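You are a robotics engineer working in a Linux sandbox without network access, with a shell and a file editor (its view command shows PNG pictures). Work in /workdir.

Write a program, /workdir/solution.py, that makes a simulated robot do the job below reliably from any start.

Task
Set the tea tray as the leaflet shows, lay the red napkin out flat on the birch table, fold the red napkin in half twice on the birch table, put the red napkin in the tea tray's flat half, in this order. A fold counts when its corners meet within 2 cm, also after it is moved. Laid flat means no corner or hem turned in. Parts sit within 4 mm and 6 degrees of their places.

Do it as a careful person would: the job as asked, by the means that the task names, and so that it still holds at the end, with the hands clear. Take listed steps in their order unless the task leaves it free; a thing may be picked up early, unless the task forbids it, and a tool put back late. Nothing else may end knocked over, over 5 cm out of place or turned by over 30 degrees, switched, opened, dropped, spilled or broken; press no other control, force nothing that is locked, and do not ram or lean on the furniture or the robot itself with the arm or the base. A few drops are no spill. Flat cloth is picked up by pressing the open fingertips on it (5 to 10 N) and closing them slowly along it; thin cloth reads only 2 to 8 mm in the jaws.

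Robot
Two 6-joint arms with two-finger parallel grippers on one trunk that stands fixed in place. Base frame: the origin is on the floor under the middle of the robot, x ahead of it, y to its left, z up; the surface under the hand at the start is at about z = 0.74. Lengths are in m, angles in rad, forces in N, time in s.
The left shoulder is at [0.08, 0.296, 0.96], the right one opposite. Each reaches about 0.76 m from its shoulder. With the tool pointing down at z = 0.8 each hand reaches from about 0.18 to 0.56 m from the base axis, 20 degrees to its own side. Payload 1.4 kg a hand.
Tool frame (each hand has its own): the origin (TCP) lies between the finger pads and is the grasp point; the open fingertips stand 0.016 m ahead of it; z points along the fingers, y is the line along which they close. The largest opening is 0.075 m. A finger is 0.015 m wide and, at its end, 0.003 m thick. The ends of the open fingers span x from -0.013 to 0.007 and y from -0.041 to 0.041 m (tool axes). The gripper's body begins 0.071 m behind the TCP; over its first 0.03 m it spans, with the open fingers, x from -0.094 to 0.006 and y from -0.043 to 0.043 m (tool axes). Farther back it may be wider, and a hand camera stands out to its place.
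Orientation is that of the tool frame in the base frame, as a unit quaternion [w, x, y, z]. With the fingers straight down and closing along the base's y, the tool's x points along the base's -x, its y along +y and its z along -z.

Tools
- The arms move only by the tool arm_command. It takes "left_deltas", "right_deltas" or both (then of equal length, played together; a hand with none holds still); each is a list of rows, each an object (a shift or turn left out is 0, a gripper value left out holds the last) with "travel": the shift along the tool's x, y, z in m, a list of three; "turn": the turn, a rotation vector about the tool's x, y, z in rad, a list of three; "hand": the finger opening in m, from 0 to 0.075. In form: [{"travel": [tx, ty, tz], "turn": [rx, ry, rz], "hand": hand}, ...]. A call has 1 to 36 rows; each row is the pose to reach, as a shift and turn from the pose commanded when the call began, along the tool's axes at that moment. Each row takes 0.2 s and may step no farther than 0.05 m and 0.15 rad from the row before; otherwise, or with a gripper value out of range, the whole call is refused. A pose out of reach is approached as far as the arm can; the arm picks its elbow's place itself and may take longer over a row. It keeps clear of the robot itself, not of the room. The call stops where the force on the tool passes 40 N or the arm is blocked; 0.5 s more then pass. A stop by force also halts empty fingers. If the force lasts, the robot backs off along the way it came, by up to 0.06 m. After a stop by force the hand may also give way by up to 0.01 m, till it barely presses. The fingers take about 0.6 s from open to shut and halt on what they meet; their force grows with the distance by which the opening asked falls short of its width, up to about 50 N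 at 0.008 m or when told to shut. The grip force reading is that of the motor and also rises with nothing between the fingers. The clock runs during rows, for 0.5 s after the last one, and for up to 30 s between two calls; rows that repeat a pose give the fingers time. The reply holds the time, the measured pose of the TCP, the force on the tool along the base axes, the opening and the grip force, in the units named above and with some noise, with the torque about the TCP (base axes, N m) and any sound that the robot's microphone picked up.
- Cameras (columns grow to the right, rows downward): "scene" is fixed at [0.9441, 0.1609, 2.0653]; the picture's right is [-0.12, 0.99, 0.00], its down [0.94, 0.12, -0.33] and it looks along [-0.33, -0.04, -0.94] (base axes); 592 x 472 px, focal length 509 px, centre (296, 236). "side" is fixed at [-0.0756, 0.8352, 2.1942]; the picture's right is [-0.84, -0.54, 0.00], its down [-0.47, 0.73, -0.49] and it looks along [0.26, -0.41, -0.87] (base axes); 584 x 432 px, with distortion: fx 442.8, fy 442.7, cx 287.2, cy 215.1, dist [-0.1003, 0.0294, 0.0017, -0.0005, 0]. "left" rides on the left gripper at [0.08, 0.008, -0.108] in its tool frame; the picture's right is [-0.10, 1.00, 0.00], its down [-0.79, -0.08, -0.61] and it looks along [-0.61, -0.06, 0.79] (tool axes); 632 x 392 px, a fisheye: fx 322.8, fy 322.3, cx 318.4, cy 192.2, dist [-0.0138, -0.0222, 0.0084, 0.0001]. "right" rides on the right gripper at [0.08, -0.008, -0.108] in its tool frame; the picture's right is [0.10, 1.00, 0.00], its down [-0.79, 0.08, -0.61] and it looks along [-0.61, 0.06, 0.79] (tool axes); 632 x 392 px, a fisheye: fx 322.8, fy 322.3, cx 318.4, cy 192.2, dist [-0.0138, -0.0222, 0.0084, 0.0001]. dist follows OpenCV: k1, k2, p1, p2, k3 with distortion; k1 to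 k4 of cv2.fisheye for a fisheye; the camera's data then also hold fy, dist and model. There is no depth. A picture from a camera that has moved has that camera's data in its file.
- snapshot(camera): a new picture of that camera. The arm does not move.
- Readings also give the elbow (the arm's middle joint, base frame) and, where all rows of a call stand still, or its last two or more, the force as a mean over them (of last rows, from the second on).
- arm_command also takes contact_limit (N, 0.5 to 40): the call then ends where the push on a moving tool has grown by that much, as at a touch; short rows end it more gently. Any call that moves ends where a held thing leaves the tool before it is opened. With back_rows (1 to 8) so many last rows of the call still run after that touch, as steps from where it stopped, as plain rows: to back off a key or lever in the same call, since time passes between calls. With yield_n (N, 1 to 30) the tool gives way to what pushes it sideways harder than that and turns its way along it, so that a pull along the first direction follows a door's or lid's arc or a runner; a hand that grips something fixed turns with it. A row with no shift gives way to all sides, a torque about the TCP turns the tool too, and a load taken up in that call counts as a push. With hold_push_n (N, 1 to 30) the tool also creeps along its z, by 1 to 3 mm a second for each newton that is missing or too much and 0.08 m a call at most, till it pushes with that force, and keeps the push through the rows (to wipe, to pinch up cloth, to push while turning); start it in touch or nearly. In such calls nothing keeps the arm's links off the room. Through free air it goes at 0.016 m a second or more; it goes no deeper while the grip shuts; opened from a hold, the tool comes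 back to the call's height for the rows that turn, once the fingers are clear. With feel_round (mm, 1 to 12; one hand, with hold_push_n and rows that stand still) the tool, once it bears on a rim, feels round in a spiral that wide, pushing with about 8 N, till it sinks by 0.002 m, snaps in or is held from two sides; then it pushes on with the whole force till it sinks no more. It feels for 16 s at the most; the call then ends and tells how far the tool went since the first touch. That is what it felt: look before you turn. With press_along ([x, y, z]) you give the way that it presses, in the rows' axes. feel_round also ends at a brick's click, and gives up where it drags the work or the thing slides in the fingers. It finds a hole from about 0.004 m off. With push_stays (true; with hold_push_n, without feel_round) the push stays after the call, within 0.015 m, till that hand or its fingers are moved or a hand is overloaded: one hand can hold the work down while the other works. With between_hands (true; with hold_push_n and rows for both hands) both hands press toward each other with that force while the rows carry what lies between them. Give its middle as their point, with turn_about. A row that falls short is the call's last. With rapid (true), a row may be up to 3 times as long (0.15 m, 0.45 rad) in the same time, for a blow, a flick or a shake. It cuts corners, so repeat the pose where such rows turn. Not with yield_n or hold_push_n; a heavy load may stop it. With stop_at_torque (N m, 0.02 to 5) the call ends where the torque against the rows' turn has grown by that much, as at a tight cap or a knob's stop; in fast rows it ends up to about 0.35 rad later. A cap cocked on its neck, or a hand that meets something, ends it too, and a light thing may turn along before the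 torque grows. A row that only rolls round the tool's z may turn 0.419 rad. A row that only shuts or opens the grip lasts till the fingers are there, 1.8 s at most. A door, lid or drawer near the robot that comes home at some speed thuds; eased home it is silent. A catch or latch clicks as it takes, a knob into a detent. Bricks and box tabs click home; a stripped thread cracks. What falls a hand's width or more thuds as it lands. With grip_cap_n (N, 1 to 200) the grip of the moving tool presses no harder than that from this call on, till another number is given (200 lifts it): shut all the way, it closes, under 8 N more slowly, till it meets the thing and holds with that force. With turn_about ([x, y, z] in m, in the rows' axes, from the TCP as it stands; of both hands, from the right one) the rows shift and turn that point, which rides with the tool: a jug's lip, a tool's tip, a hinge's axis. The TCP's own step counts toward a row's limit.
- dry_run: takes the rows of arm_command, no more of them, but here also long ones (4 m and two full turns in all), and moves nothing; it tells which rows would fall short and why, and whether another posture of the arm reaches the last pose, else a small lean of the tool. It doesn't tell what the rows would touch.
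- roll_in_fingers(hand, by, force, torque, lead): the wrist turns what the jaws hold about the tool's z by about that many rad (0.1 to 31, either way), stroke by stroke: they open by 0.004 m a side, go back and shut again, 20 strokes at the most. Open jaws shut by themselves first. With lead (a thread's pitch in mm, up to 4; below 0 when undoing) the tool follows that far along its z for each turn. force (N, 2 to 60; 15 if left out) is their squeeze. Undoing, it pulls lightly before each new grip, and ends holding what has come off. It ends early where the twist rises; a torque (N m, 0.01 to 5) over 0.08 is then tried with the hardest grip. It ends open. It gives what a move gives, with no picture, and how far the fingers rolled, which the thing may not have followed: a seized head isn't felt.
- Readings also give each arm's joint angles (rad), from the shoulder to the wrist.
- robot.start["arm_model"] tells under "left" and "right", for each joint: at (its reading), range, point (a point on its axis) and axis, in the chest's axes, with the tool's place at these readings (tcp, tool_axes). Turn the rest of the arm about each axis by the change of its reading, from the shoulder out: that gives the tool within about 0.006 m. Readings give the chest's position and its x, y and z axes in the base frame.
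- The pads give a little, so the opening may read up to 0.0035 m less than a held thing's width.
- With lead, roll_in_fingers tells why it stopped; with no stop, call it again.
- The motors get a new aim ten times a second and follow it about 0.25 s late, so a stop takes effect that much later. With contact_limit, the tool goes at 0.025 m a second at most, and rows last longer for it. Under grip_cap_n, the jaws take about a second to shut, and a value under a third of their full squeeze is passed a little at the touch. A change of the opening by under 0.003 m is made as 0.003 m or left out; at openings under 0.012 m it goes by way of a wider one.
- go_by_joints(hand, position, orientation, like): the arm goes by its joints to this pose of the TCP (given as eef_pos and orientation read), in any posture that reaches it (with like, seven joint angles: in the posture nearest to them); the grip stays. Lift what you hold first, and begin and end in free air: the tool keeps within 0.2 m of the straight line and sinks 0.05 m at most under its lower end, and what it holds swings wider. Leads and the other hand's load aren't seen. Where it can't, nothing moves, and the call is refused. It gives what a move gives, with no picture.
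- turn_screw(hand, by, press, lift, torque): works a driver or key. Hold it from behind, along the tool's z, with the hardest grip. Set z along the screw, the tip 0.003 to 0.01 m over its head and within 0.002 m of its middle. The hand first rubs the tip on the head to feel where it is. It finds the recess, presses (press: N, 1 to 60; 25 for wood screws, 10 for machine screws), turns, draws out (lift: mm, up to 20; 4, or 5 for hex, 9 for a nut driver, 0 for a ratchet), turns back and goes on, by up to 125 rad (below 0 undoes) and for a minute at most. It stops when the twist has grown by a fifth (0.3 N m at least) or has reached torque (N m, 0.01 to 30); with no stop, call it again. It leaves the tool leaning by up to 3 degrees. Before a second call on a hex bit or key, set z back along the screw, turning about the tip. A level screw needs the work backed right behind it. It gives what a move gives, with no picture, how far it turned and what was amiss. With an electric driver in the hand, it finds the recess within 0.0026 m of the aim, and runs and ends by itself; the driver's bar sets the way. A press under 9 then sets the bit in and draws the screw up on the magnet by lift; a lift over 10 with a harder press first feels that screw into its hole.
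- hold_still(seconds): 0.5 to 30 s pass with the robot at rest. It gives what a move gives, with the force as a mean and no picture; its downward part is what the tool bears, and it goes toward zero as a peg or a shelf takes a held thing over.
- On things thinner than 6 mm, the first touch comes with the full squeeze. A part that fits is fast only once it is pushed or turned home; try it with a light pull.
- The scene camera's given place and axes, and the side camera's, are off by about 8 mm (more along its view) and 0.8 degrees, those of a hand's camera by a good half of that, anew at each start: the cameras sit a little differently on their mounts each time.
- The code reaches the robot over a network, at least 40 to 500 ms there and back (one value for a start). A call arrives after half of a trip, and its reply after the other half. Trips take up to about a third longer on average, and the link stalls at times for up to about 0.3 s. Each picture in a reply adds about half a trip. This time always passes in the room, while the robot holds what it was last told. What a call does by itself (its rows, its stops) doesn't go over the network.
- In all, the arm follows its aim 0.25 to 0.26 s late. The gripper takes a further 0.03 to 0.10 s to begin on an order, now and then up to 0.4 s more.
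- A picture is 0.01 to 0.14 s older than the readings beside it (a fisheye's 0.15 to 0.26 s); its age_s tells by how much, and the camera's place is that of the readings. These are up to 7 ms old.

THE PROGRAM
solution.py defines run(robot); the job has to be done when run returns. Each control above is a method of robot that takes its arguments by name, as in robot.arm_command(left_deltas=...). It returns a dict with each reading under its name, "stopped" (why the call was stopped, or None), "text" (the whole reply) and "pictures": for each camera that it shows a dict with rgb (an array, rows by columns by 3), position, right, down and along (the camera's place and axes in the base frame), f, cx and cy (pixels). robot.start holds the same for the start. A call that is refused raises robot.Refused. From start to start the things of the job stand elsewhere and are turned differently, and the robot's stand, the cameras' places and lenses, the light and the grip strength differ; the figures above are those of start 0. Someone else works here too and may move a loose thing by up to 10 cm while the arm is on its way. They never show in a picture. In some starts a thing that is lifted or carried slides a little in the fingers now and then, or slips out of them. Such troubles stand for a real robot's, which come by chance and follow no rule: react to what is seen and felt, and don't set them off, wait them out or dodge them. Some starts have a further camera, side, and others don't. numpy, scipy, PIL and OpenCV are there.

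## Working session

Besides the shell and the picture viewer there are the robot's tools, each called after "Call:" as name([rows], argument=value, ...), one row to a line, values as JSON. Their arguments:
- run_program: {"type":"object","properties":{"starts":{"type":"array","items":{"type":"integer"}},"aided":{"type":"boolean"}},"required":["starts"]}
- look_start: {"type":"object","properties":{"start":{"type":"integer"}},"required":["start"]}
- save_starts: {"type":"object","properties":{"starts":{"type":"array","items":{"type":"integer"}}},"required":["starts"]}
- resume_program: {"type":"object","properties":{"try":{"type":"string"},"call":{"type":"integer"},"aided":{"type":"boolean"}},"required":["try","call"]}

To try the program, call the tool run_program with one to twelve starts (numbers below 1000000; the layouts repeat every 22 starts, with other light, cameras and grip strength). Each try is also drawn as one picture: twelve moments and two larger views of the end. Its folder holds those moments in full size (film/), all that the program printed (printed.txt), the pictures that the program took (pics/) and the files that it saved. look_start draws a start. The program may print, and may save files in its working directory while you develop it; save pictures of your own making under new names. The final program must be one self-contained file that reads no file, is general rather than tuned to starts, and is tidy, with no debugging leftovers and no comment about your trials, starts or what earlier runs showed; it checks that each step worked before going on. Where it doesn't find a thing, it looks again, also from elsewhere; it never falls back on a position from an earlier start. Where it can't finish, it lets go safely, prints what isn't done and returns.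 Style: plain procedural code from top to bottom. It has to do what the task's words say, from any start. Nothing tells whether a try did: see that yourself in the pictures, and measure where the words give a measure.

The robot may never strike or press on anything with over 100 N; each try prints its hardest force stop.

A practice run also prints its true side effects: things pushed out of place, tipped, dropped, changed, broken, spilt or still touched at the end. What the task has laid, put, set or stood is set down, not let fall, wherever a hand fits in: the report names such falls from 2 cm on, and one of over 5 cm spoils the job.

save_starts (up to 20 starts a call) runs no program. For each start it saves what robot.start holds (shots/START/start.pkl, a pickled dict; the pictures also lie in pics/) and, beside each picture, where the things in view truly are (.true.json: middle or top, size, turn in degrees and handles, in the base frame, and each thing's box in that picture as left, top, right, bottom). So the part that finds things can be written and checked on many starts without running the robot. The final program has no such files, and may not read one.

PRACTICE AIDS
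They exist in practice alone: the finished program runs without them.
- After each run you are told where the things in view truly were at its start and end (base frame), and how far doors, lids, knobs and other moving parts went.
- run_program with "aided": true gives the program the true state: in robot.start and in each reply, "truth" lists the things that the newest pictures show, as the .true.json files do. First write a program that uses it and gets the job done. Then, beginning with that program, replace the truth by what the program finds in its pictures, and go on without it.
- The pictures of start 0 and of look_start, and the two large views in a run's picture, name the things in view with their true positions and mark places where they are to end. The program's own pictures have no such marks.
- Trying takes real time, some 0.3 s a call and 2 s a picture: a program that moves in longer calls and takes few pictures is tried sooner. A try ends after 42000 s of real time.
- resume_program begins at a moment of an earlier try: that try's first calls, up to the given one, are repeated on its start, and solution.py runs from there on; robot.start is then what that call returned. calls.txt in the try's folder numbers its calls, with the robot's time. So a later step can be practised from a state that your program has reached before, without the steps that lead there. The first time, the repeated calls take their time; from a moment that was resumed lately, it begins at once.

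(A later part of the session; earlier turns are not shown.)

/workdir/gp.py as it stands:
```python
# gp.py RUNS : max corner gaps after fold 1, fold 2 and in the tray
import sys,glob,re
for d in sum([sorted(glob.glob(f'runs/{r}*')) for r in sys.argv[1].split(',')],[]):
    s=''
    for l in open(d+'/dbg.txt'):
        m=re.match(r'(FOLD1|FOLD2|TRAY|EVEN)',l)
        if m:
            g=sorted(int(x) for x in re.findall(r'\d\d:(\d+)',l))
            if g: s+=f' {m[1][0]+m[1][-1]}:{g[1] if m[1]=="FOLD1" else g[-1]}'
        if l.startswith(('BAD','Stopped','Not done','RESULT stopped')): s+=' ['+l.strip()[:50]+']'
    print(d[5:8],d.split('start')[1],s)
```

Call:
run_program(starts=[408,409,410,411,412,413,414,415,416,417,425,429], aided=true)

```text
start 408: the program ran to its end; ended at 2131 s after 1151 calls; force stops 0; side effects: none; picture: runs/142_start408/film.png
truly, at the start (base frame, m): wooden tea tray middle [0.563, 0.294, 0.751], turned -92.0 degrees; tea cup middle [0.416, 0.553, 0.781], turned -53.0 degrees; mint tea tin middle [0.342, 0.226, 0.778], turned -7.0 degrees; sugar pot middle [0.313, 0.157, 0.767], turned -17.0 degrees; tea infuser middle [0.391, 0.425, 0.775], turned 56.0 degrees; cup lid middle [0.365, 0.32, 0.763], turned -90.0 degrees; sugar pot lid middle [0.315, 0.083, 0.754], turned 167.0 degrees; red napkin middle [0.453, -0.321, 0.757], its own corners [[0.495, -0.205, 0.766], [0.474, -0.309, 0.741], [0.489, -0.489, 0.741], [0.329, -0.26, 0.741]], 38% lying open; birch table top [0.68, 0.12, 0.74], turned -90.0 degrees; tea tray's flat half top [0.56, 0.218, 0.745], turned -92.0 degrees; drying board middle [0.365, 0.29, 0.744], turned -90.0 degrees
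truly, at the end (base frame, m): wooden tea tray middle [0.563, 0.295, 0.751], turned -92.0 degrees; tea cup middle [0.514, 0.4, 0.781], turned -76.0 degrees; mint tea tin middle [0.621, 0.432, 0.775], turned 50.0 degrees; sugar pot middle [0.616, 0.355, 0.767], turned 59.0 degrees; tea infuser middle [0.513, 0.4, 0.8], turned 47.0 degrees; cup lid middle [0.513, 0.4, 0.835], turned -82.0 degrees; sugar pot lid middle [0.616, 0.356, 0.791], turned -48.0 degrees; red napkin middle [0.565, 0.213, 0.748], its own corners [[0.496, 0.139, 0.747], [0.493, 0.138, 0.746], [0.494, 0.134, 0.746], [0.499, 0.138, 0.748]], 26% lying open; birch table top [0.68, 0.12, 0.74], turned -90.0 degrees; tea tray's flat half top [0.561, 0.218, 0.745], turned -92.0 degrees; moisture meter middle [0.3, -0.667, 0.91], turned 90.0 degrees; copper watering jug middle [0.088, -0.731, 0.962], turned -70.0 degrees; drying board middle [0.367, 0.293, 0.744], turned -90.0 degrees; soaking bowl middle [-0.12, -0.68, 0.928], turned 90.0 degrees; seedling tray middle [0.57, -0.71, 0.934], turned 90.0 degrees

start 409: the program ran to its end; ended at 1224 s after 698 calls; force stops 0; side effects: none; picture: runs/142_start409/film.png
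truly, at the start (base frame, m): wooden tea tray middle [0.569, 0.284, 0.751], turned -89.0 degrees; tea cup middle [0.348, 0.529, 0.784], turned -12.0 degrees; mint tea tin middle [0.327, 0.224, 0.778], turned -50.0 degrees; sugar pot middle [0.365, 0.154, 0.77], turned -90.0 degrees; tea infuser middle [0.397, 0.416, 0.775], turned -113.0 degrees; cup lid middle [0.375, 0.31, 0.763], turned 5.0 degrees; sugar pot lid middle [0.365, 0.077, 0.757], turned -90.0 degrees; red napkin middle [0.477, -0.283, 0.757], its own corners [[0.556, -0.195, 0.752], [0.523, -0.302, 0.741], [0.476, -0.438, 0.761], [0.38, -0.205, 0.741]], 37% lying open; birch table top [0.68, 0.12, 0.74], turned -90.0 degrees; tea tray's flat half top [0.569, 0.208, 0.745], turned -89.0 degrees; drying board middle [0.365, 0.29, 0.744], turned -90.0 degrees
truly, at the end (base frame, m): wooden tea tray middle [0.569, 0.284, 0.751], turned -89.0 degrees; tea cup middle [0.514, 0.388, 0.781], turned -40.0 degrees; mint tea tin middle [0.62, 0.425, 0.775], turned 5.0 degrees; sugar pot middle [0.619, 0.345, 0.767], turned -59.0 degrees; tea infuser middle [0.514, 0.388, 0.8], turned -120.0 degrees; cup lid middle [0.514, 0.388, 0.835], turned 13.0 degrees; sugar pot lid middle [0.618, 0.345, 0.791], turned -50.0 degrees; red napkin middle [0.575, 0.207, 0.748], its own corners [[0.52, 0.119, 0.746], [0.535, 0.119, 0.756], [0.519, 0.113, 0.747], [0.516, 0.118, 0.746]], 27% lying open; birch table top [0.68, 0.12, 0.74], turned -90.0 degrees; tea tray's flat half top [0.569, 0.208, 0.745], turned -89.0 degrees; moisture meter middle [0.3, -0.667, 0.91], turned 90.0 degrees; copper watering jug middle [0.088, -0.731, 0.962], turned -70.0 degrees; drying board middle [0.365, 0.29, 0.744], turned -90.0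 degrees; soaking bowl middle [-0.12, -0.68, 0.928], turned 90.0 degrees; seedling tray middle [0.57, -0.71, 0.934], turned 90.0 degrees

start 410: the program ran to its end; ended at 1083 s after 741 calls; force stops 0; side effects: none; picture: runs/142_start410/film.png
truly, at the start (base frame, m): wooden tea tray middle [0.56, 0.38, 0.751], turned -90.0 degrees; tea cup middle [0.343, 0.626, 0.784], turned -107.0 degrees; mint tea tin middle [0.335, 0.328, 0.778], turned -161.0 degrees; sugar pot middle [0.333, 0.254, 0.77], turned -13.0 degrees; tea infuser middle [0.329, 0.514, 0.775], turned -77.0 degrees; cup lid middle [0.396, 0.416, 0.763], turned -23.0 degrees; sugar pot lid middle [0.365, 0.177, 0.757], turned -90.0 degrees; red napkin middle [0.46, -0.17, 0.758], its own corners [[0.498, -0.087, 0.764], [0.493, -0.185, 0.741], [0.463, -0.328, 0.763], [0.351, -0.099, 0.741]], 37% lying open; birch table top [0.68, 0.22, 0.74], turned -90.0 degrees; tea tray's flat half top [0.56, 0.304, 0.745], turned -90.0 degrees; drying board middle [0.365, 0.39, 0.744], turned -90.0 degrees
truly, at the end (base frame, m): wooden tea tray middle [0.56, 0.38, 0.751], turned -90.0 degrees; tea cup middle [0.507, 0.483, 0.781], turned -135.0 degrees; mint tea tin middle [0.613, 0.521, 0.775], turned 169.0 degrees; sugar pot middle [0.611, 0.443, 0.767], turned 41.0 degrees; tea infuser middle [0.508, 0.483, 0.8], turned -95.0 degrees; cup lid middle [0.508, 0.483, 0.835], turned -20.0 degrees; sugar pot lid middle [0.611, 0.443, 0.791], turned -54.0 degrees; red napkin middle [0.563, 0.307, 0.748], its own corners [[0.484, 0.24, 0.746], [0.48, 0.244, 0.752], [0.477, 0.24, 0.747], [0.482, 0.244, 0.746]], 26% lying open; birch table top [0.68, 0.22, 0.74], turned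 -90.0 degrees; tea tray's flat half top [0.56, 0.304, 0.745], turned -90.0 degrees; moisture meter middle [0.3, -0.567, 0.91], turned 90.0 degrees; copper watering jug middle [0.088, -0.631, 0.962], turned -70.0 degrees; drying board middle [0.365, 0.39, 0.744], turned -90.0 degrees; soaking bowl middle [-0.12, -0.58, 0.928], turned 90.0 degrees; seedling tray middle [0.57, -0.61, 0.934], turned 90.0 degrees

start 411: the program ran to its end; ended at 1268 s after 779 calls; force stops 0; side effects: none; picture: runs/142_start411/film.png
truly, at the start (base frame, m): wooden tea tray middle [0.521, 0.302, 0.751], turned -89.0 degrees; tea cup middle [0.311, 0.53, 0.784], turned -168.0 degrees; mint tea tin middle [0.315, 0.234, 0.778], turned -90.0 degrees; sugar pot middle [0.315, 0.154, 0.77], turned -90.0 degrees; tea infuser middle [0.28, 0.407, 0.775], turned -38.0 degrees; cup lid middle [0.279, 0.306, 0.763], turned -10.0 degrees; sugar pot lid middle [0.315, 0.077, 0.757], turned -90.0 degrees; red napkin middle [0.459, -0.304, 0.758], its own corners [[0.457, -0.2, 0.761], [0.507, -0.289, 0.741], [0.546, -0.42, 0.741], [0.343, -0.276, 0.741]], 34% lying open; birch table top [0.63, 0.12, 0.74], turned -90.0 degrees; tea tray's flat half top [0.523, 0.226, 0.745], turned -89.0 degrees; drying board middle [0.315, 0.29, 0.744], turned -90.0 degrees
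truly, at the end (base frame, m): wooden tea tray middle [0.522, 0.303, 0.751], turned -89.0 degrees; tea cup middle [0.469, 0.407, 0.781], turned 176.0 degrees; mint tea tin middle [0.571, 0.443, 0.775], turned -31.0 degrees; sugar pot middle [0.572, 0.365, 0.767], turned -42.0 degrees; tea infuser middle [0.468, 0.406, 0.8], turned -78.0 degrees; cup lid middle [0.468, 0.406, 0.835], turned 64.0 degrees; sugar pot lid middle [0.572, 0.365, 0.791], turned -45.0 degrees; red napkin middle [0.528, 0.222, 0.748], its own corners [[0.451, 0.149, 0.746], [0.467, 0.145, 0.749], [0.453, 0.148, 0.747], [0.451, 0.149, 0.747]], 26% lying open; birch table top [0.63, 0.12, 0.74], turned -90.0 degrees; tea tray's flat half top [0.523, 0.226, 0.745], turned -89.0 degrees; moisture meter middle [0.25, -0.667, 0.91], turned 90.0 degrees; copper watering jug middle [0.038, -0.731, 0.962], turned -70.0 degrees; drying board middle [0.315, 0.29, 0.744], turned -90.0 degrees; seedling tray middle [0.52, -0.71, 0.934], turned 90.0 degrees; soaking bowl middle [-0.17, -0.68, 0.928], turned 90.0 degrees

start 412: the program ran to its end; ended at 1013 s after 680 calls; force stops 0; side effects: none; picture: runs/142_start412/film.png
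truly, at the start (base frame, m): wooden tea tray middle [0.567, 0.345, 0.751], turned -92.0 degrees; tea cup middle [0.346, 0.582, 0.784], turned 22.0 degrees; mint tea tin middle [0.389, 0.28, 0.778], turned -134.0 degrees; sugar pot middle [0.404, 0.207, 0.77], turned -3.0 degrees; tea infuser middle [0.309, 0.482, 0.772], turned 103.0 degrees; cup lid middle [0.335, 0.383, 0.763], turned -16.0 degrees; sugar pot lid middle [0.365, 0.127, 0.757], turned -90.0 degrees; red napkin middle [0.479, -0.256, 0.761], its own corners [[0.551, -0.165, 0.753], [0.498, -0.248, 0.741], [0.519, -0.4, 0.768], [0.386, -0.196, 0.741]], 32% lying open; birch table top [0.68, 0.17, 0.74], turned -90.0 degrees; tea tray's flat half top [0.565, 0.269, 0.745], turned -92.0 degrees; drying board middle [0.365, 0.34, 0.744], turned -90.0 degrees
truly, at the end (base frame, m): wooden tea tray middle [0.567, 0.345, 0.751], turned -92.0 degrees; tea cup middle [0.518, 0.451, 0.781], turned -5.0 degrees; mint tea tin middle [0.626, 0.483, 0.775], turned -113.0 degrees; sugar pot middle [0.622, 0.404, 0.767], turned 22.0 degrees; tea infuser middle [0.518, 0.45, 0.8], turned 40.0 degrees; cup lid middle [0.518, 0.451, 0.835], turned -15.0 degrees; sugar pot lid middle [0.623, 0.404, 0.791], turned -50.0 degrees; red napkin middle [0.563, 0.275, 0.748], its own corners [[0.481, 0.211, 0.746], [0.478, 0.217, 0.751], [0.473, 0.215, 0.747], [0.478, 0.216, 0.746]], 26% lying open; birch table top [0.68, 0.17, 0.74], turned -90.0 degrees; tea tray's flat half top [0.565, 0.269, 0.745], turned -92.0 degrees; moisture meter middle [0.3, -0.617, 0.91], turned 90.0 degrees; copper watering jug middle [0.088, -0.681, 0.962], turned -70.0 degrees; drying board middle [0.365, 0.34, 0.744], turned -90.0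 degrees; soaking bowl middle [-0.12, -0.63, 0.928], turned 90.0 degrees; seedling tray middle [0.57, -0.66, 0.934], turned 90.0 degrees; seed jar lid middle [-0.04, -0.8, 0.984], turned 90.0 degrees

start 413: the program ran to its end; ended at 1264 s after 774 calls; force stops 0; side effects: none; picture: runs/142_start413/film.png
truly, at the start (base frame, m): wooden tea tray middle [0.512, 0.348, 0.751], turned -92.0 degrees; tea cup middle [0.369, 0.578, 0.781], turned 4.0 degrees; mint tea tin middle [0.348, 0.274, 0.778], turned 120.0 degrees; sugar pot middle [0.283, 0.195, 0.77], turned -26.0 degrees; tea infuser middle [0.308, 0.497, 0.775], turned -91.0 degrees; cup lid middle [0.315, 0.37, 0.763], turned -90.0 degrees; sugar pot lid middle [0.266, 0.117, 0.754], turned 129.0 degrees; red napkin middle [0.385, -0.263, 0.759], its own corners [[0.43, -0.159, 0.754], [0.407, -0.272, 0.741], [0.399, -0.417, 0.764], [0.332, -0.197, 0.741]], 30% lying open; birch table top [0.63, 0.17, 0.74], turned -90.0 degrees; tea tray's flat half top [0.509, 0.271, 0.745], turned -92.0 degrees; drying board middle [0.315, 0.34, 0.744], turned -90.0 degrees
truly, at the end (base frame, m): wooden tea tray middle [0.512, 0.348, 0.751], turned -92.0 degrees; tea cup middle [0.461, 0.453, 0.781], turned -18.0 degrees; mint tea tin middle [0.568, 0.487, 0.775], turned 145.0 degrees; sugar pot middle [0.564, 0.409, 0.767], turned 53.0 degrees; tea infuser middle [0.462, 0.453, 0.8], turned -109.0 degrees; cup lid middle [0.461, 0.452, 0.835], turned -84.0 degrees; sugar pot lid middle [0.563, 0.41, 0.791], turned 148.0 degrees; red napkin middle [0.518, 0.269, 0.748], its own corners [[0.448, 0.19, 0.746], [0.454, 0.192, 0.751], [0.449, 0.192, 0.75], [0.448, 0.193,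 0.75]], 26% lying open; birch table top [0.63, 0.17, 0.74], turned -90.0 degrees; tea tray's flat half top [0.509, 0.272, 0.745], turned -92.0 degrees; moisture meter middle [0.25, -0.617, 0.91], turned 90.0 degrees; copper watering jug middle [0.038, -0.681, 0.962], turned -70.0 degrees; drying board middle [0.315, 0.34, 0.744], turned -90.0 degrees; seedling tray middle [0.52, -0.66, 0.934], turned 90.0 degrees; soaking bowl middle [-0.17, -0.63, 0.928], turned 90.0 degrees

start 414: the program ran to its end; ended at 1049 s after 707 calls; force stops 0; side effects: none; picture: runs/142_start414/film.png
truly, at the start (base frame, m): wooden tea tray middle [0.51, 0.28, 0.751], turned -90.0 degrees; tea cup middle [0.28, 0.523, 0.784], turned -36.0 degrees; mint tea tin middle [0.287, 0.224, 0.778], turned 73.0 degrees; sugar pot middle [0.367, 0.229, 0.767], turned -149.0 degrees; tea infuser middle [0.277, 0.395, 0.775], turned -7.0 degrees; cup lid middle [0.315, 0.32, 0.763], turned -90.0 degrees; sugar pot lid middle [0.279, 0.072, 0.757], turned -150.0 degrees; red napkin middle [0.372, -0.266, 0.76], its own corners [[0.409, -0.164, 0.755], [0.388, -0.269, 0.741], [0.401, -0.412, 0.77], [0.314, -0.208, 0.741]], 30% lying open; birch table top [0.63, 0.12, 0.74], turned -90.0 degrees; tea tray's flat half top [0.51, 0.204, 0.745], turned -90.0 degrees; drying board middle [0.315, 0.29, 0.744], turned -90.0 degrees
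truly, at the end (base frame, m): wooden tea tray middle [0.51, 0.28, 0.751], turned -90.0 degrees; tea cup middle [0.457, 0.383, 0.781], turned -85.0 degrees; mint tea tin middle [0.563, 0.421, 0.775], turned 150.0 degrees; sugar pot middle [0.561, 0.341, 0.767], turned -132.0 degrees; tea infuser middle [0.456, 0.383, 0.8], turned -64.0 degrees; cup lid middle [0.455, 0.383, 0.835], turned -83.0 degrees; sugar pot lid middle [0.56, 0.341, 0.791], turned -85.0 degrees; red napkin middle [0.521, 0.198, 0.749], its own corners [[0.462, 0.117, 0.749], [0.456, 0.116, 0.748], [0.46, 0.111, 0.747], [0.462, 0.11, 0.746]], 26% lying open; birch table top [0.63, 0.12, 0.74], turned -90.0 degrees; tea tray's flat half top [0.51, 0.204, 0.745], turned -90.0 degrees; moisture meter middle [0.25, -0.667, 0.91], turned 90.0 degrees; copper watering jug middle [0.038, -0.731, 0.962], turned -70.0 degrees; drying board middle [0.315, 0.29, 0.744], turned -90.0 degrees; seedling tray middle [0.52, -0.71, 0.934], turned 90.0 degrees

start 415: the program ran to its end; ended at 1747 s after 1113 calls; force stops 0; side effects: none; picture: runs/142_start415/film.png
truly, at the start (base frame, m): wooden tea tray middle [0.569, 0.386, 0.751], turned -89.0 degrees; tea cup middle [0.392, 0.622, 0.784], turned 116.0 degrees; mint tea tin middle [0.386, 0.323, 0.778], turned -13.0 degrees; sugar pot middle [0.308, 0.314, 0.766], turned -29.0 degrees; tea infuser middle [0.347, 0.53, 0.775], turned -67.0 degrees; cup lid middle [0.317, 0.448, 0.761], turned -91.0 degrees; sugar pot lid middle [0.403, 0.227, 0.757], turned -162.0 degrees; red napkin middle [0.453, -0.17, 0.757], its own corners [[0.474, -0.061, 0.75], [0.472, -0.166, 0.74], [0.53, -0.309, 0.767], [0.334, -0.137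, 0.741]], 35% lying open; birch table top [0.68, 0.22, 0.74], turned -90.0 degrees; tea tray's flat half top [0.571, 0.309, 0.745], turned -89.0 degrees; drying board middle [0.365, 0.39, 0.744], turned -90.0 degrees
truly, at the end (base frame, m): wooden tea tray middle [0.57, 0.386, 0.751], turned -89.0 degrees; tea cup middle [0.515, 0.488, 0.781], turned 95.0 degrees; mint tea tin middle [0.621, 0.527, 0.775], turned 6.0 degrees; sugar pot middle [0.621, 0.448, 0.767], turned 58.0 degrees; tea infuser middle [0.516, 0.488, 0.8], turned -83.0 degrees; cup lid middle [0.516, 0.488, 0.835], turned -144.0 degrees; sugar pot lid middle [0.621, 0.449, 0.791], turned -134.0 degrees; red napkin middle [0.362, 0.035, 0.749], its own corners [[0.265, -0.022, 0.739], [0.293, -0.045, 0.741], [0.266, 0.055, 0.749], [0.268, 0.018, 0.736]], 25% lying open; birch table top [0.68, 0.22, 0.74], turned -90.0 degrees; tea tray's flat half top [0.571, 0.31, 0.745], turned -89.0 degrees; moisture meter middle [0.3, -0.567, 0.91], turned 90.0 degrees; copper watering jug middle [0.088, -0.631, 0.962], turned -70.0 degrees; drying board middle [0.367, 0.39, 0.744], turned -90.0 degrees; soaking bowl middle [-0.12, -0.58, 0.928], turned 90.0 degrees; seedling tray middle [0.57, -0.61, 0.934], turned 90.0 degrees

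start 416: the program ran to its end; ended at 1871 s after 1053 calls; force stops 0; side effects: desk napkin on the floor; picture: runs/142_start416/film.png
truly, at the start (base frame, m): wooden tea tray middle [0.568, 0.291, 0.751], turned -92.0 degrees; tea cup middle [0.363, 0.521, 0.784], turned 32.0 degrees; mint tea tin middle [0.365, 0.234, 0.778], turned -90.0 degrees; sugar pot middle [0.336, 0.152, 0.77], turned -163.0 degrees; tea infuser middle [0.399, 0.413, 0.775], turned 170.0 degrees; cup lid middle [0.344, 0.319, 0.763], turned -148.0 degrees; sugar pot lid middle [0.365, 0.077, 0.757], turned -90.0 degrees; red napkin middle [0.426, -0.322, 0.758], its own corners [[0.483, -0.221, 0.753], [0.465, -0.343, 0.741], [0.438, -0.483, 0.743], [0.309, -0.254, 0.741]], 35% lying open; birch table top [0.68, 0.12, 0.74], turned -90.0 degrees; tea tray's flat half top [0.565, 0.215, 0.745], turned -92.0 degrees; drying board middle [0.365, 0.29, 0.744], turned -90.0 degrees
truly, at the end (base frame, m): wooden tea tray middle [0.568, 0.291, 0.751], turned -92.0 degrees; tea cup middle [0.52, 0.396, 0.781], turned 5.0 degrees; mint tea tin middle [0.627, 0.43, 0.775], turned -64.0 degrees; sugar pot middle [0.623, 0.351, 0.767], turned -115.0 degrees; tea infuser middle [0.519, 0.395, 0.8], turned 162.0 degrees; cup lid middle [0.519, 0.395, 0.835], turned -141.0 degrees; sugar pot lid middle [0.624, 0.351, 0.791], turned -48.0 degrees; red napkin middle [0.288, -0.113, 0.019], its own corners [[0.292, -0.272, 0.001], [0.365, -0.215, 0.001], [0.194, 0.006, 0.047], [0.275, -0.015, 0.001]], 24% lying open; birch table top [0.68, 0.12, 0.74], turned -90.0 degrees; tea tray's flat half top [0.565, 0.215, 0.745], turned -92.0 degrees; moisture meter middle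 [0.3, -0.667, 0.91], turned 90.0 degrees; copper watering jug middle [0.088, -0.731, 0.962], turned -70.0 degrees; drying board middle [0.365, 0.29, 0.744], turned -90.0 degrees; soaking bowl middle [-0.12, -0.68, 0.928], turned 90.0 degrees; seedling tray middle [0.57, -0.71, 0.934], turned 90.0 degrees

start 417: the program ran to its end; ended at 1241 s after 722 calls; force stops 0; side effects: none; picture: runs/142_start417/film.png
truly, at the start (base frame, m): wooden tea tray middle [0.569, 0.347, 0.751], turned -89.0 degrees; tea cup middle [0.331, 0.563, 0.784], turned 162.0 degrees; mint tea tin middle [0.391, 0.368, 0.778], turned 86.0 degrees; sugar pot middle [0.419, 0.198, 0.767], turned 100.0 degrees; tea infuser middle [0.339, 0.469, 0.775], turned 103.0 degrees; cup lid middle [0.311, 0.385, 0.76], turned -81.0 degrees; sugar pot lid middle [0.34, 0.218, 0.757], turned 117.0 degrees; red napkin middle [0.498, -0.238, 0.756], its own corners [[0.586, -0.15, 0.751], [0.523, -0.23, 0.741], [0.501, -0.39, 0.741], [0.418, -0.155, 0.741]], 36% lying open; birch table top [0.68, 0.17, 0.74], turned -90.0 degrees; tea tray's flat half top [0.57, 0.27, 0.745], turned -89.0 degrees; drying board middle [0.365, 0.34, 0.744], turned -90.0 degrees
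truly, at the end (base frame, m): wooden tea tray middle [0.569, 0.347, 0.751], turned -89.0 degrees; tea cup middle [0.514, 0.449, 0.781], turned 135.0 degrees; mint tea tin middle [0.62, 0.489, 0.775], turned 93.0 degrees; sugar pot middle [0.619, 0.41, 0.767], turned 124.0 degrees; tea infuser middle [0.515, 0.449, 0.8], turned 91.0 degrees; cup lid middle [0.515, 0.45, 0.835], turned -127.0 degrees; sugar pot lid middle [0.618, 0.411, 0.791], turned 149.0 degrees; red napkin middle [0.576, 0.267, 0.748], its own corners [[0.5, 0.196, 0.746], [0.502, 0.199, 0.748], [0.495, 0.197, 0.747], [0.497, 0.197, 0.746]], 26% lying open; birch table top [0.68, 0.17, 0.74], turned -90.0 degrees; tea tray's flat half top [0.57, 0.27, 0.745], turned -89.0 degrees; moisture meter middle [0.3, -0.617, 0.91], turned 90.0 degrees; copper watering jug middle [0.088, -0.681, 0.962], turned -70.0 degrees; drying board middle [0.365, 0.34, 0.744], turned -90.0 degrees; soaking bowl middle [-0.12, -0.63, 0.928], turned 90.0 degrees; seedling tray middle [0.57, -0.66, 0.934], turned 90.0 degrees; seed jar lid middle [-0.04, -0.8, 0.984], turned 90.0 degrees

start 425: the program ran to its end; ended at 1427 s after 938 calls; force stops 0; side effects: none; picture: runs/142_start425/film.png
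truly, at the start (base frame, m): wooden tea tray middle [0.664, 0.275, 0.751], turned -96.0 degrees; tea cup middle [0.444, 0.467, 0.784], turned -176.0 degrees; mint tea tin middle [0.41, 0.175, 0.775], turned -36.0 degrees; sugar pot middle [0.465, 0.104, 0.77], turned -90.0 degrees; tea infuser middle [0.406, 0.366, 0.771], turned 122.0 degrees; cup lid middle [0.468, 0.256, 0.763], turned -102.0 degrees; sugar pot lid middle [0.448, -0.021, 0.754], turned 94.0 degrees; red napkin middle [0.521, -0.326, 0.76], its own corners [[0.564, -0.22, 0.749], [0.545, -0.319, 0.741], [0.542, -0.467, 0.778], [0.465, -0.266, 0.741]], 32% lying open; birch table top [0.78, 0.07, 0.74], turned -90.0 degrees; tea tray's flat half top [0.656, 0.199, 0.745], turned -96.0 degrees; drying board middle [0.465, 0.24, 0.744], turned -90.0 degrees
truly, at the end (base frame, m): wooden tea tray middle [0.664, 0.275, 0.751], turned -96.0 degrees; tea cup middle [0.625, 0.384, 0.781], turned 173.0 degrees; mint tea tin middle [0.732, 0.409, 0.775], turned 42.0 degrees; sugar pot middle [0.722, 0.33, 0.767], turned -62.0 degrees; tea infuser middle [0.625, 0.385, 0.8], turned 121.0 degrees; cup lid middle [0.626, 0.386, 0.835], turned -87.0 degrees; sugar pot lid middle [0.723, 0.33, 0.791], turned -179.0 degrees; red napkin middle [0.589, -0.198, 0.741], its own corners [[0.426, -0.054, 0.741], [0.714, -0.058, 0.741], [0.749, -0.347, 0.741], [0.44, -0.359, 0.741]], 98% lying open; birch table top [0.78, 0.07, 0.74], turned -90.0 degrees; tea tray's flat half top [0.656, 0.199, 0.745], turned -96.0 degrees; moisture meter middle [0.4, -0.717, 0.91], turned 90.0 degrees; copper watering jug middle [0.188, -0.781, 0.962], turned -70.0 degrees; soaking bowl middle [-0.02, -0.73, 0.928], turned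 90.0 degrees; drying board middle [0.465, 0.24, 0.744], turned -90.0 degrees

start 429: the program ran to its end; ended at 1259 s after 775 calls; force stops 0; side effects: none; picture: runs/142_start429/film.png
truly, at the start (base frame, m): wooden tea tray middle [0.612, 0.294, 0.751], turned -97.0 degrees; tea cup middle [0.397, 0.529, 0.784], turned -122.0 degrees; mint tea tin middle [0.415, 0.234, 0.778], turned -90.0 degrees; sugar pot middle [0.365, 0.141, 0.768], turned -121.0 degrees; tea infuser middle [0.385, 0.414, 0.775], turned -2.0 degrees; cup lid middle [0.425, 0.322, 0.763], turned 83.0 degrees; sugar pot lid middle [0.361, 0.062, 0.753], turned 37.0 degrees; red napkin middle [0.515, -0.267, 0.757], its own corners [[0.525, -0.187, 0.763], [0.565, -0.271, 0.741], [0.558, -0.402, 0.741], [0.401, -0.204, 0.741]], 37% lying open; birch table top [0.73, 0.12, 0.74], turned -90.0 degrees; tea tray's flat half top [0.603, 0.218, 0.745], turned -97.0 degrees; drying board middle [0.415, 0.29, 0.744], turned -90.0 degrees
truly, at the end (base frame, m): wooden tea tray middle [0.611, 0.299, 0.751], turned -98.0 degrees; tea cup middle [0.573, 0.408, 0.781], turned -145.0 degrees; mint tea tin middle [0.683, 0.431, 0.775], turned -69.0 degrees; sugar pot middle [0.672, 0.352, 0.767], turned -63.0 degrees; tea infuser middle [0.572, 0.408, 0.8], turned -10.0 degrees; cup lid middle [0.571, 0.408, 0.835], turned 89.0 degrees; sugar pot lid middle [0.673, 0.352, 0.791], turned 77.0 degrees; red napkin middle [0.598, 0.229, 0.751], its own corners [[0.523, 0.15, 0.746], [0.528, 0.162, 0.754], [0.52, 0.164, 0.747], [0.521, 0.158, 0.746]], 26% lying open; birch table top [0.73, 0.12, 0.74], turned -90.0 degrees; tea tray's flat half top [0.601, 0.223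, 0.745], turned -98.0 degrees; moisture meter middle [0.35, -0.667, 0.91], turned 90.0 degrees; copper watering jug middle [0.138, -0.731, 0.962], turned -70.0 degrees; soaking bowl middle [-0.07, -0.68, 0.928], turned 90.0 degrees; drying board middle [0.415, 0.29, 0.744], turned -90.0 degrees; seed jar lid middle [0.01, -0.85, 0.984], turned 90.0 degrees; seed jar middle [0.01, -0.85, 0.944], turned 90.0 degrees
```

```bash
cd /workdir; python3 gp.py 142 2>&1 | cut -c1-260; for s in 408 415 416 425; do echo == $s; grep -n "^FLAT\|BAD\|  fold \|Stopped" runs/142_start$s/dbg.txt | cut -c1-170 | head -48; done
```

```text
142 408  F1:10 F2:62 [BAD second fold] F1:4 F2:7 TY:6
142 409  F1:16 F2:18 TY:21
142 410  F1:8 F2:10 TY:8
142 411  F1:21 F2:27 TY:16
142 412  F1:7 F2:12 TY:8
142 413  F1:10 F2:5 TY:8
142 414  F1:3 F2:3 TY:8
142 415  F1:23 F2:69 [BAD second fold] F1:8 F2:103 [BAD second fold] [Stopped: the napkin could not be folded a second t]
142 416  F1:10 F2:133 [BAD second fold] [Stopped: the napkin is nowhere to be seen on the t]
142 417  F1:20 F2:14 TY:7
142 425  [Stopped: the napkin could not be laid flat. Not do]
142 429  F1:10 F2:15 TY:15
== 408
290:FLAT [] 0.357 [108. 239. 322. 218.] [ 4.  4. 73. 15.] 39 far flat False
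296:FLAT ['spread'] 0.689 [287. 145. 325. 356.] [37. 37.  2. 36.] 38 far flat False
304:FLAT ['comb'] 0.75 [286. 236. 270. 328.] [ 4. 53. 18. 22.] 38 far flat False
323:FLAT ['lay'] 0.713 [308. 220. 308. 224.] [0. 5. 4. 2.] 4 far flat True
329:FLAT ['dip'] 0.997 [306. 313. 310. 310.] [2. 2. 6. 2.] 5 far flat True
330:  fold 2.53 {'l': [(-88, 0), (-150, 36)], 'r': [(-268, 0), (48, 35)]}
348:  fold 0.46 {'l': [(-60, 40), (-90, 41)], 'r': [(-240, 40), (90, 24)]}
368:BAD second fold
380:FLAT [] 0.194 [292.  99. 157. 119.] [ 8. 12.  6.  7.] 21 far flat False
386:FLAT ['spread'] 0.269 [308. 399. 130.  98.] [  1. 124.   4.   5.] 27 far flat False
394:FLAT ['comb'] 0.378 [137. 312. 115. 262.] [11. 11.  5.  1.] 21 far flat False
400:FLAT ['draw'] 0.423 [143. 351. 123. 297.] [ 5. 40. 20.  1.] 34 far flat False
405:FLAT ['miss'] 0.423 [143. 351. 123. 297.] [ 5. 40. 21.  1.] 33 far flat False
413:FLAT ['comb'] 0.515 [197. 352. 138. 294.] [ 1. 52.  3.  1.] 38 far flat False
432:FLAT ['lay'] 0.524 [247. 271. 234. 154.] [32.  6. 17.  2.] 44 far flat False
439:FLAT ['draw'] 0.564 [278. 269. 273. 152.] [47.  3. 22.  1.] 35 far flat False
460:FLAT ['lay'] 0.56 [309. 180. 310. 167.] [ 6.  4. 17.  3.] 12 far flat False
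466:FLAT ['draw'] 0.935 [305. 315. 311. 275.] [ 2.  5. 18.  4.] 12 far flat True
472:FLAT ['draw'] 0.994 [303. 310. 312. 312.] [ 3.  3. 18.  4.] 12 far flat True
480:FLAT ['push'] 0.844 [315. 263. 306. 260.] [ 4.  5. 17.  2.] 13 far flat True
486:FLAT ['dip'] 0.999 [305. 313. 312. 311.] [ 3.  4. 18.  4.] 12 far flat True
494:FLAT ['push'] 0.843 [315. 262. 305. 261.] [ 3.  5. 16.  2.] 12 far flat True
500:FLAT ['dip'] 1.016 [308. 318. 309. 317.] [ 2.  3. 17.  4.] 13 far flat True
506:FLAT ['draw'] 1.002 [306. 311. 312. 314.] [ 3.  3. 17.  3.] 13 far flat True
527:FLAT ['lay'] 0.779 [310. 242. 310. 240.] [2. 8. 5. 2.] 7 far flat True
533:FLAT ['dip'] 1.006 [307. 311. 312. 314.] [3. 4. 7. 4.] 5 far flat True
534:  fold 2.52 {'l': [(-86, 0), (-150, 36)], 'r': [(-266, 0), (48, 35)]}
552:  fold 0.37 {'l': [(-58, 44), (-90, 45)], 'r': [(-238, 35), (90, 20)]}
== 415
288:FLAT [] 0.32 [158. 146. 246. 202.] [ 9. 16.  6. 17.] 40 far flat False
294:FLAT ['spread'] 0.398 [342. 288. 244.  50.] [ 6. 59. 26.  1.] 32 far flat False
302:FLAT ['comb'] 0.57 [332. 170. 250. 283.] [109.   8.   5.   3.] 64 far flat False
309:FLAT ['draw'] 0.662 [289. 180. 284. 284.] [13.  2. 11. 21.] 24 far flat False
329:FLAT ['lay'] 0.735 [228. 309. 239. 301.] [3. 8. 5. 3.] 20 far flat True
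335:FLAT ['dip'] 1.001 [305. 316. 308. 314.] [6. 5. 9. 3.] 7 far flat True
343:FLAT ['draw'] 0.985 [304. 309. 311. 309.] [6. 5. 8. 6.] 6 far flat True
344:  fold 3.2 {'l': [(-268, 20), (30, 35)], 'r': [(-268, 10), (30, 36)]}
362:  fold 0.46 {'l': [(-57, 40), (-90, 41)], 'r': [(-237, 40), (90, 24)]}
387:BAD second fold
400:FLAT [] 0.241 [266. 210. 136.  81.] [ 5.  6. 10.  4.] 17 far flat False
406:FLAT ['spread'] 0.291 [265. 193. 161. 116.] [5. 5. 1. 5.] 15 far flat False
416:FLAT ['comb'] 0.398 [321. 183. 174. 197.] [59.  6.  9. 13.] 41 far flat False
422:FLAT ['draw'] 0.392 [313. 183. 178. 189.] [57.  7. 11. 15.] 40 far flat False
428:FLAT ['spread'] 0.401 [206. 159. 193. 333.] [ 6.  6. 13. 62.] 43 far flat False
436:FLAT ['comb'] 0.408 [218. 154. 204. 371.] [25.  2. 12. 75.] 52 far flat False
455:FLAT ['lay'] 0.366 [251.  14. 247. 372.] [14.  1.  1.  8.] 23 far flat False
461:FLAT ['draw'] 0.363 [235.  32. 265. 411.] [23.  0.  0. 20.] 15 far flat False
467:FLAT ['spread'] 0.375 [227.  57. 270. 436.] [28.  1.  5. 27.] 19 far flat False
475:FLAT ['comb'] 0.458 [108. 230. 309. 321.] [ 2.  9. 20. 30.] 25 far flat False
481:FLAT ['draw'] 0.488 [179. 143. 272. 433.] [28.  6.  0. 16.] 19 far flat False
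501:FLAT ['lay'] 0.711 [206. 308. 237. 312.] [4. 6. 7. 5.] 5 far flat True
507:FLAT ['dip'] 1.003 [301. 315. 310. 318.] [ 1.  3. 10.  8.] 7 far flat True
513:FLAT ['draw'] 0.961 [306. 306. 300. 306.] [8. 3. 5. 7.] 7 far flat True
514:  fold 2.89 {'l': [(-81, 0), (-150, 35)], 'r': [(-261, 10), (30, 36)]}
532:  fold 0.48 {'l': [(-58, 40), (-90, 41)], 'r': [(-238, 40), (90, 24)]}
556:BAD second fold
564:Stopped: the napkin could not be folded a second time. Not done: fold it in half again, put it in the tray.
== 416
298:FLAT [] 0.332 [392. 390.  24. 203.] [  5. 172.   2.   2.] 51 far flat False
304:FLAT ['spread'] 0.689 [263. 190. 390. 418.] [  5.  39.  10. 136.] 59 far flat False
312:FLAT ['comb'] 0.835 [317. 217. 295. 331.] [ 5. 14.  2. 15.] 21 far flat False
318:FLAT ['draw'] 0.829 [305. 203. 320. 321.] [ 4.  6.  3. 16.] 22 far flat False
339:FLAT ['lay'] 0.701 [219. 307. 220. 308.] [4. 5. 3. 1.] 6 far flat True
345:FLAT ['dip'] 0.999 [308. 311. 309. 313.] [1. 2. 6. 6.] 6 far flat True
351:FLAT ['draw'] 0.956 [294. 291. 307. 321.] [ 5.  2.  4. 11.] 14 far flat True
359:FLAT ['push'] 0.828 [317. 256. 303. 258.] [5. 2. 4. 4.] 4 far flat True
365:FLAT ['dip'] 0.942 [309. 314. 305. 280.] [2. 7. 9. 3.] 8 far flat True
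371:FLAT ['draw'] 0.997 [307. 312. 308. 313.] [4. 2. 6. 5.] 5 far flat True
372:  fold 2.28 {'l': [(-85, 0), (-150, 40)], 'r': [(-265, 10), (30, 36)]}
390:  fold 0.38 {'l': [(-60, 44), (-90, 45)], 'r': [(-240, 35), (90, 20)]}
414:BAD second fold
425:FLAT [] 0.314 [241. 303. 144. 155.] [  1. 124.   4.   3.] 66 far flat False
431:FLAT ['draw'] 0.314 [235. 293. 145. 159.] [  3. 121.   3.   5.] 65 far flat False
437:FLAT ['spread'] 0.314 [239. 297. 145. 157.] [  2. 125.   4.   7.] 64 far flat False
441:FLAT ['comb'] 0.314 [237. 295. 145. 157.] [  2. 124.   4.   8.] 64 far flat False
448:FLAT ['miss'] 0.314 [238. 296. 145. 157.] [  2. 124.   4.   8.] 63 far flat False
454:FLAT ['spread'] 0.316 [257. 307. 144. 153.] [  5. 139.   4.   6.] 67 far flat False
462:FLAT ['comb'] 0.309 [277. 316. 148. 156.] [  3. 175.   2.   3.] 76 far flat False
484:FLAT ['lay'] 0.398 [169. 273. 192. 194.] [32. 19.  7. 10.] 27 far flat False
490:FLAT ['draw'] 0.451 [136. 304. 199. 230.] [ 4.  2. 20.  5.] 12 far flat False
511:FLAT ['lay'] 0.307 [178. 199. 123. 207.] [ 2.  1.  9. 10.] 20 far flat False
517:FLAT ['draw'] 0.299 [184. 195. 103. 230.] [6. 1. 7. 7.] 20 far flat False
523:FLAT ['spread'] 0.303 [194. 192. 105. 244.] [12.  0.  8.  6.] 20 far flat False
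558:Stopped: the napkin is nowhere to be seen on the table. Not done: lay the napkin flat, fold it in half, fold it in half again, put it in the tray.
== 425
343:FLAT [] 0.302 [248. 173. 113. 302.] [78.  9.  1. 36.] 47 far flat False
349:FLAT ['spread'] 0.418 [231. 219. 167. 259.] [18. 22.  3.  2.] 29 far flat False
357:FLAT ['comb'] 0.556 [317. 279. 144. 246.] [16. 48. 21.  1.] 33 far flat False
364:FLAT ['draw'] 0.603 [334. 207. 201. 268.] [31. 14. 15.  5.] 22 far flat False
383:FLAT ['lay'] 0.677 [310. 223. 305. 202.] [ 1.  4.  3. 16.] 17 far flat True
389:FLAT ['dip'] 0.979 [308. 308. 307. 306.] [ 0.  9.  4. 17.] 12 far flat True
395:FLAT ['draw'] 0.987 [312. 308. 307. 307.] [ 6.  5. 16.  2.] 12 far flat True
403:FLAT ['push'] 0.945 [282. 306. 306. 313.] [ 5.  4. 17.  4.] 12 far flat True
409:FLAT ['dip'] 1.001 [309. 312. 309. 312.] [ 1.  4.  4. 18.] 12 far flat True
415:FLAT ['draw'] 0.983 [310. 311. 309. 302.] [ 2.  7.  5. 17.] 12 far flat True
423:FLAT ['push'] 1.015 [311. 307. 319. 315.] [ 8.  4. 17.  2.] 12 far flat True
429:FLAT ['dip'] 0.831 [257. 310. 261. 308.] [ 6.  5. 18.  2.] 13 far flat True
435:FLAT ['draw'] 0.989 [309. 312. 307. 306.] [ 2.  6.  5. 17.] 12 far flat True
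441:FLAT ['draw'] 0.987 [308. 309. 308. 311.] [ 7.  4. 19.  3.] 13 far flat False
461:FLAT ['lay'] 0.713 [308. 223. 309. 223.] [ 1.  3.  5. 18.] 13 far flat True
467:FLAT ['dip'] 0.98 [312. 311. 306. 301.] [ 7.  6.  4. 17.] 12 far flat True
473:FLAT ['draw'] 0.977 [311. 311. 308. 298.] [ 5.  6.  5. 16.] 12 far flat True
481:FLAT ['push'] 0.941 [276. 307. 307. 317.] [ 5.  5. 17.  2.] 13 far flat True
487:FLAT ['dip'] 0.921 [272. 308. 301. 314.] [ 3.  4. 18.  2.] 12 far flat True
493:FLAT ['draw'] 0.992 [311. 314. 310. 302.] [ 5.  5.  5. 18.] 12 far flat True
499:FLAT ['draw'] 0.986 [312. 310. 308. 304.] [ 6.  6.  4. 18.] 12 far flat True
507:FLAT ['push'] 1.02 [315. 308. 318. 314.] [ 5.  5. 18.  4.] 12 far flat True
513:FLAT ['dip'] 0.839 [261. 311. 262. 307.] [ 4.  5. 19.  2.] 13 far flat False
519:FLAT ['draw'] 0.983 [309. 309. 309. 304.] [ 3.  6.  5. 18.] 12 far flat False
536:Stopped: the napkin could not be laid flat. Not done: lay the napkin flat, fold it in half, fold it in half again, put it in the tray.
```

```bash
cd /workdir && sed -n 330,368p runs/142_start408/dbg.txt | cut -c1-230; echo =====; sed -n 344,387p runs/142_start415/dbg.txt | cut -c1-230
```

```text
  fold 2.53 {'l': [(-88, 0), (-150, 36)], 'r': [(-268, 0), (48, 35)]}
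  fresh red 0.0
  look 541 [ 0.    0.    0.64 85.  ] [-5.1  1.   1.9 -3.6 -2.5 -2.7  0.   0.   0.   0.   0. ]
  cloth shift left [-2. -2.] 0.99
  look 542 [ 0.    0.    0.64 84.  ] [ 2.8  3.4  2.4 -3.6  4.   7.6  0.   0.   0.   0.   0. ]
  cloth shift right [2. 2.] 0.99
  above {'l': array([-1.2,  1.3, 10.3]), 'r': array([ 0.3,  0.7, 11.6])}
  press {'l': (array([-0.6,  0.1, -0.9]), 2.3, -0.2), 'r': (array([-1.1, -0.5, -0.8]), 9.1, 0.5)}
  press {'l': (array([-0.9, -0.1, -1.4]), 5.9, -0.1), 'r': (array([-1.3, -0.3, -1.3]), 11.4, 0.5)}
  press {'l': (array([-0.5,  0.5, -2.1]), 8.4, -0.2), 'r': (array([-1.8, -0.3, -1.5]), 14.4, 0.3)}
  pinch {'l': (0.002, array([ 2.8, -1. ,  5.3])), 'r': (0.0017, array([ 0.5, -2.8,  1.5]))}
  taut 1 [316. 299. 292.]
SHOT 565 hang t 982 open 0.15 top 193 sides [313, 19, 315, 25] diag [323, 306] z [66, 48, 37, 47] w [20, 17]
SHOT 568 laid t 989 open 0.5 top 19 sides [310, 9, 313, 9] diag [318, 305] z [2, 4, 1, 1] w [17, 17]
  let down [np.float64(0.04), np.float64(0.04)]
SHOT 582 fold1 t 1016 open 0.52 top 11 sides [309, 10, 314, 9] diag [319, 305] z [2, 4, 1, 1] w [746, 749]
FOLD1 10:309 20:318 21:10 30:9 31:304 32:314 [154. 314. 154. 313.] 3 0.503
CHECKPOINT fold1_582 call 582 t 1015.5
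  fold 0.46 {'l': [(-60, 40), (-90, 41)], 'r': [(-240, 40), (90, 24)]}
  fresh red 0.0
  look 586 [  0.     0.     0.66 135.  ] [-1.6 -0.2 -1.8  1.3  1.7 -3.5  0.   0.   0.   0.   0. ]
  cloth shift left [ 2. -0.] 1.0
  look 587 [  0.8  396.     0.71 148.  ] [-1.7  2.9  4.3  3.4  2.7  8.8 -0.7  0.8 -2.2 -0.   0. ]
  cloth shift right [-0.  2.] 1.0
  !! 594 1039.6 ['right hand out of reach, approached as far as the arm can: row 4 (row 4: joint 4 at its end (1 is at the shoulder); short by 0.016 m and 0.0 rad)']
  above {'l': array([-0.6, -0.1, 10.6])}
  press {'l': (array([-0.9,  0. , -1.2]), 6.9, 0.0)}
  press {'l': (array([ 0.8,  0.1, -1.9]), 10.1, 0.0)}
  press {'l': (array([ 1.5, -1.3, -2.6]), 12.2, 0.1)}
  pinch {'l': (0.0023, array([ 2. , -3.6,  2.3]))}
SHOT 608 ridge t 1060 open 0.42 top 77 sides [275, 9, 279, 8] diag [283, 271] z [2, 4, 1, 1] w [23, 449]
SHOT 617 took t 1073 open 0.35 top 79 sides [237, 5, 237, 6] diag [241, 233] z [2, 3, 1, 1] w [23, 26]
SHOT 619 hang t 1079 open 0.09 top 188 sides [74, 11, 72, 23] diag [70, 74] z [9, 48, 43, 2] w [23, 26]
SHOT 622 laid t 1086 open 0.24 top 44 sides [52, 3, 60, 8] diag [52, 60] z [1, 2, 1, 1] w [23, 26]
  let down [np.float64(0.04), np.float64(0.04)]
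SHOT 635 fold2 t 1106 open 0.28 top 26 sides [51, 5, 62, 12] diag [51, 62] z [1, 3, 1, 1] w [749, 746]
FOLD2 10:50 20:50 21:4 30:11 31:62 32:62 [163. 145. 160. 207.] 25 0.271
CHECKPOINT fold2_635 call 635 t 1106.2
BAD second fold
=====
  fold 3.2 {'l': [(-268, 20), (30, 35)], 'r': [(-268, 10), (30, 36)]}
  fresh red 0.0
  look 564 [ 0.75  3.    0.63 68.  ] [-0.6 -4.5 -2.2  2.3  3.2 -1.6  0.1  0.   0.4  0.   0. ]
  cloth shift left [-2. -2.] 1.0
  look 565 [ 0.    0.    0.67 72.  ] [-0.7  4.8 -1.2 -3.5  1.3  4.2  0.   0.   0.   0.   0. ]
  cloth shift right [2. 2.] 0.98
  above {'l': array([-0.1,  0.5, 10.2]), 'r': array([ 0.3, -0.6, 10.7])}
  press {'l': (array([ 0.1, -2.4,  1.8]), 7.9, 0.0), 'r': (array([-0.9,  0.1, -1. ]), 7.2, 0.2)}
  press {'l': (array([ 0.7, -1.1,  1.8]), 4.6, -0.1), 'r': (array([-0.9, -0.7, -1.6]), 9.8, 0.2)}
  press {'l': (array([ 0.2, -1. ,  1.4]), 7.7, -0.1), 'r': (array([-1.1, -0.5, -2.5]), 12.3, 0.2)}
  pinch {'l': (0.0019, array([ 0.6, -3.7,  3.9])), 'r': (0.0017, array([ 1.8, -2.2,  3.1]))}
  taut 1 [319. 306. 292.]
SHOT 588 hang t 872 open 0.14 top 204 sides [312, 28, 310, 31] diag [336, 287] z [85, 43, 51, 68] w [17, 17]
SHOT 591 laid t 878 open 0.47 top 29 sides [310, 23, 313, 23] diag [326, 298] z [1, 4, 1, 1] w [17, 17]
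  let down [np.float64(0.04), np.float64(0.04)]
SHOT 605 fold1 t 898 open 0.51 top 23 sides [310, 23, 313, 24] diag [326, 299] z [1, 3, 1, 1] w [749, 749]
FOLD1 10:310 20:325 21:23 30:23 31:298 32:313 [147. 322. 145. 314.] 13 0.478
CHECKPOINT fold1_605 call 605 t 898.1
  fold 0.46 {'l': [(-57, 40), (-90, 41)], 'r': [(-237, 40), (90, 24)]}
  fresh red 0.0
  look 610 [ 0.    0.    0.49 97.  ] [-0.6 -0.   6.3 -3.6  1.9 -5.3  0.   0.   0.   0.   0. ]
  cloth shift left [ 6. -8.] 0.95
  look 611 [  0.87 493.     0.4   91.  ] [-0.3  5.5  2.1  0.2 -9.4  1.  -0.4  0.3 -0.9  0.   0. ]
  cloth shift right [-0.  2.] 0.98
  !! 618 923.6 ['right hand out of reach, approached as far as the arm can: row 4 (row 4: joint 4, 6 at its end (1 is at the shoulder); short by 0.017 m and 0.017 rad)']
  above {'l': array([-0.2,  0.9, 10.4])}
  press {'l': (array([-1. , -0.5, -0.8]), 7.5, -0.0)}
  press {'l': (array([ 0.1, -1. , -1.6]), 11.1, 0.1)}
  press {'l': (array([ 1.6, -1.1, -2. ]), 12.8, 0.0)}
  !! 627 936.0 ['stopped in row 1 (left hand): the held thing left the tool; the commanded pose is now the measured one']
  pinch {'l': (0.0019, array([ 0.8, -3. ,  2.6]))}
SHOT 632 ridge t 942 open 0.44 top 73 sides [302, 21, 300, 14] diag [313, 288] z [1, 4, 1, 1] w [19, 451]
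SHOT 641 took t 951 open 0.44 top 74 sides [301, 21, 300, 13] diag [313, 288] z [1, 4, 1, 1] w [19, 0]
SHOT 645 ridge t 957 open 0.42 top 77 sides [295, 21, 293, 14] diag [307, 281] z [1, 4, 1, 1] w [19, 454]
SHOT 654 took t 966 open 0.42 top 78 sides [295, 21, 293, 13] diag [306, 282] z [1, 4, 1, 1] w [19, 0]
SHOT 658 ridge t 972 open 0.41 top 79 sides [285, 21, 284, 13] diag [297, 272] z [1, 4, 1, 1] w [19, 454]
SHOT 667 took t 981 open 0.41 top 80 sides [284, 21, 284, 13] diag [297, 271] z [1, 4, 1, 1] w [19, 0]
SHOT 669 hang t 987 open 0.13 top 184 sides [28, 51, 18, 51] diag [51, 59] z [-22, -12, -24, -25] w [19, 0]
SHOT 672 laid t 992 open 0.27 top 39 sides [22, 53, 22, 51] diag [32, 70] z [-7, 2, -13, -9] w [19, 0]
  let down [np.float64(0.04), np.float64(0.04)]
SHOT 685 fold2 t 1010 open 0.29 top 38 sides [20, 52, 22, 51] diag [32, 69] z [-6, 2, -14, -10] w [749, 749]
FOLD2 10:20 20:32 21:52 30:50 31:69 32:21 [128. 156. 184. 165.] 21 0.24
CHECKPOINT fold2_685 call 685 t 1010.0
BAD second fold
```

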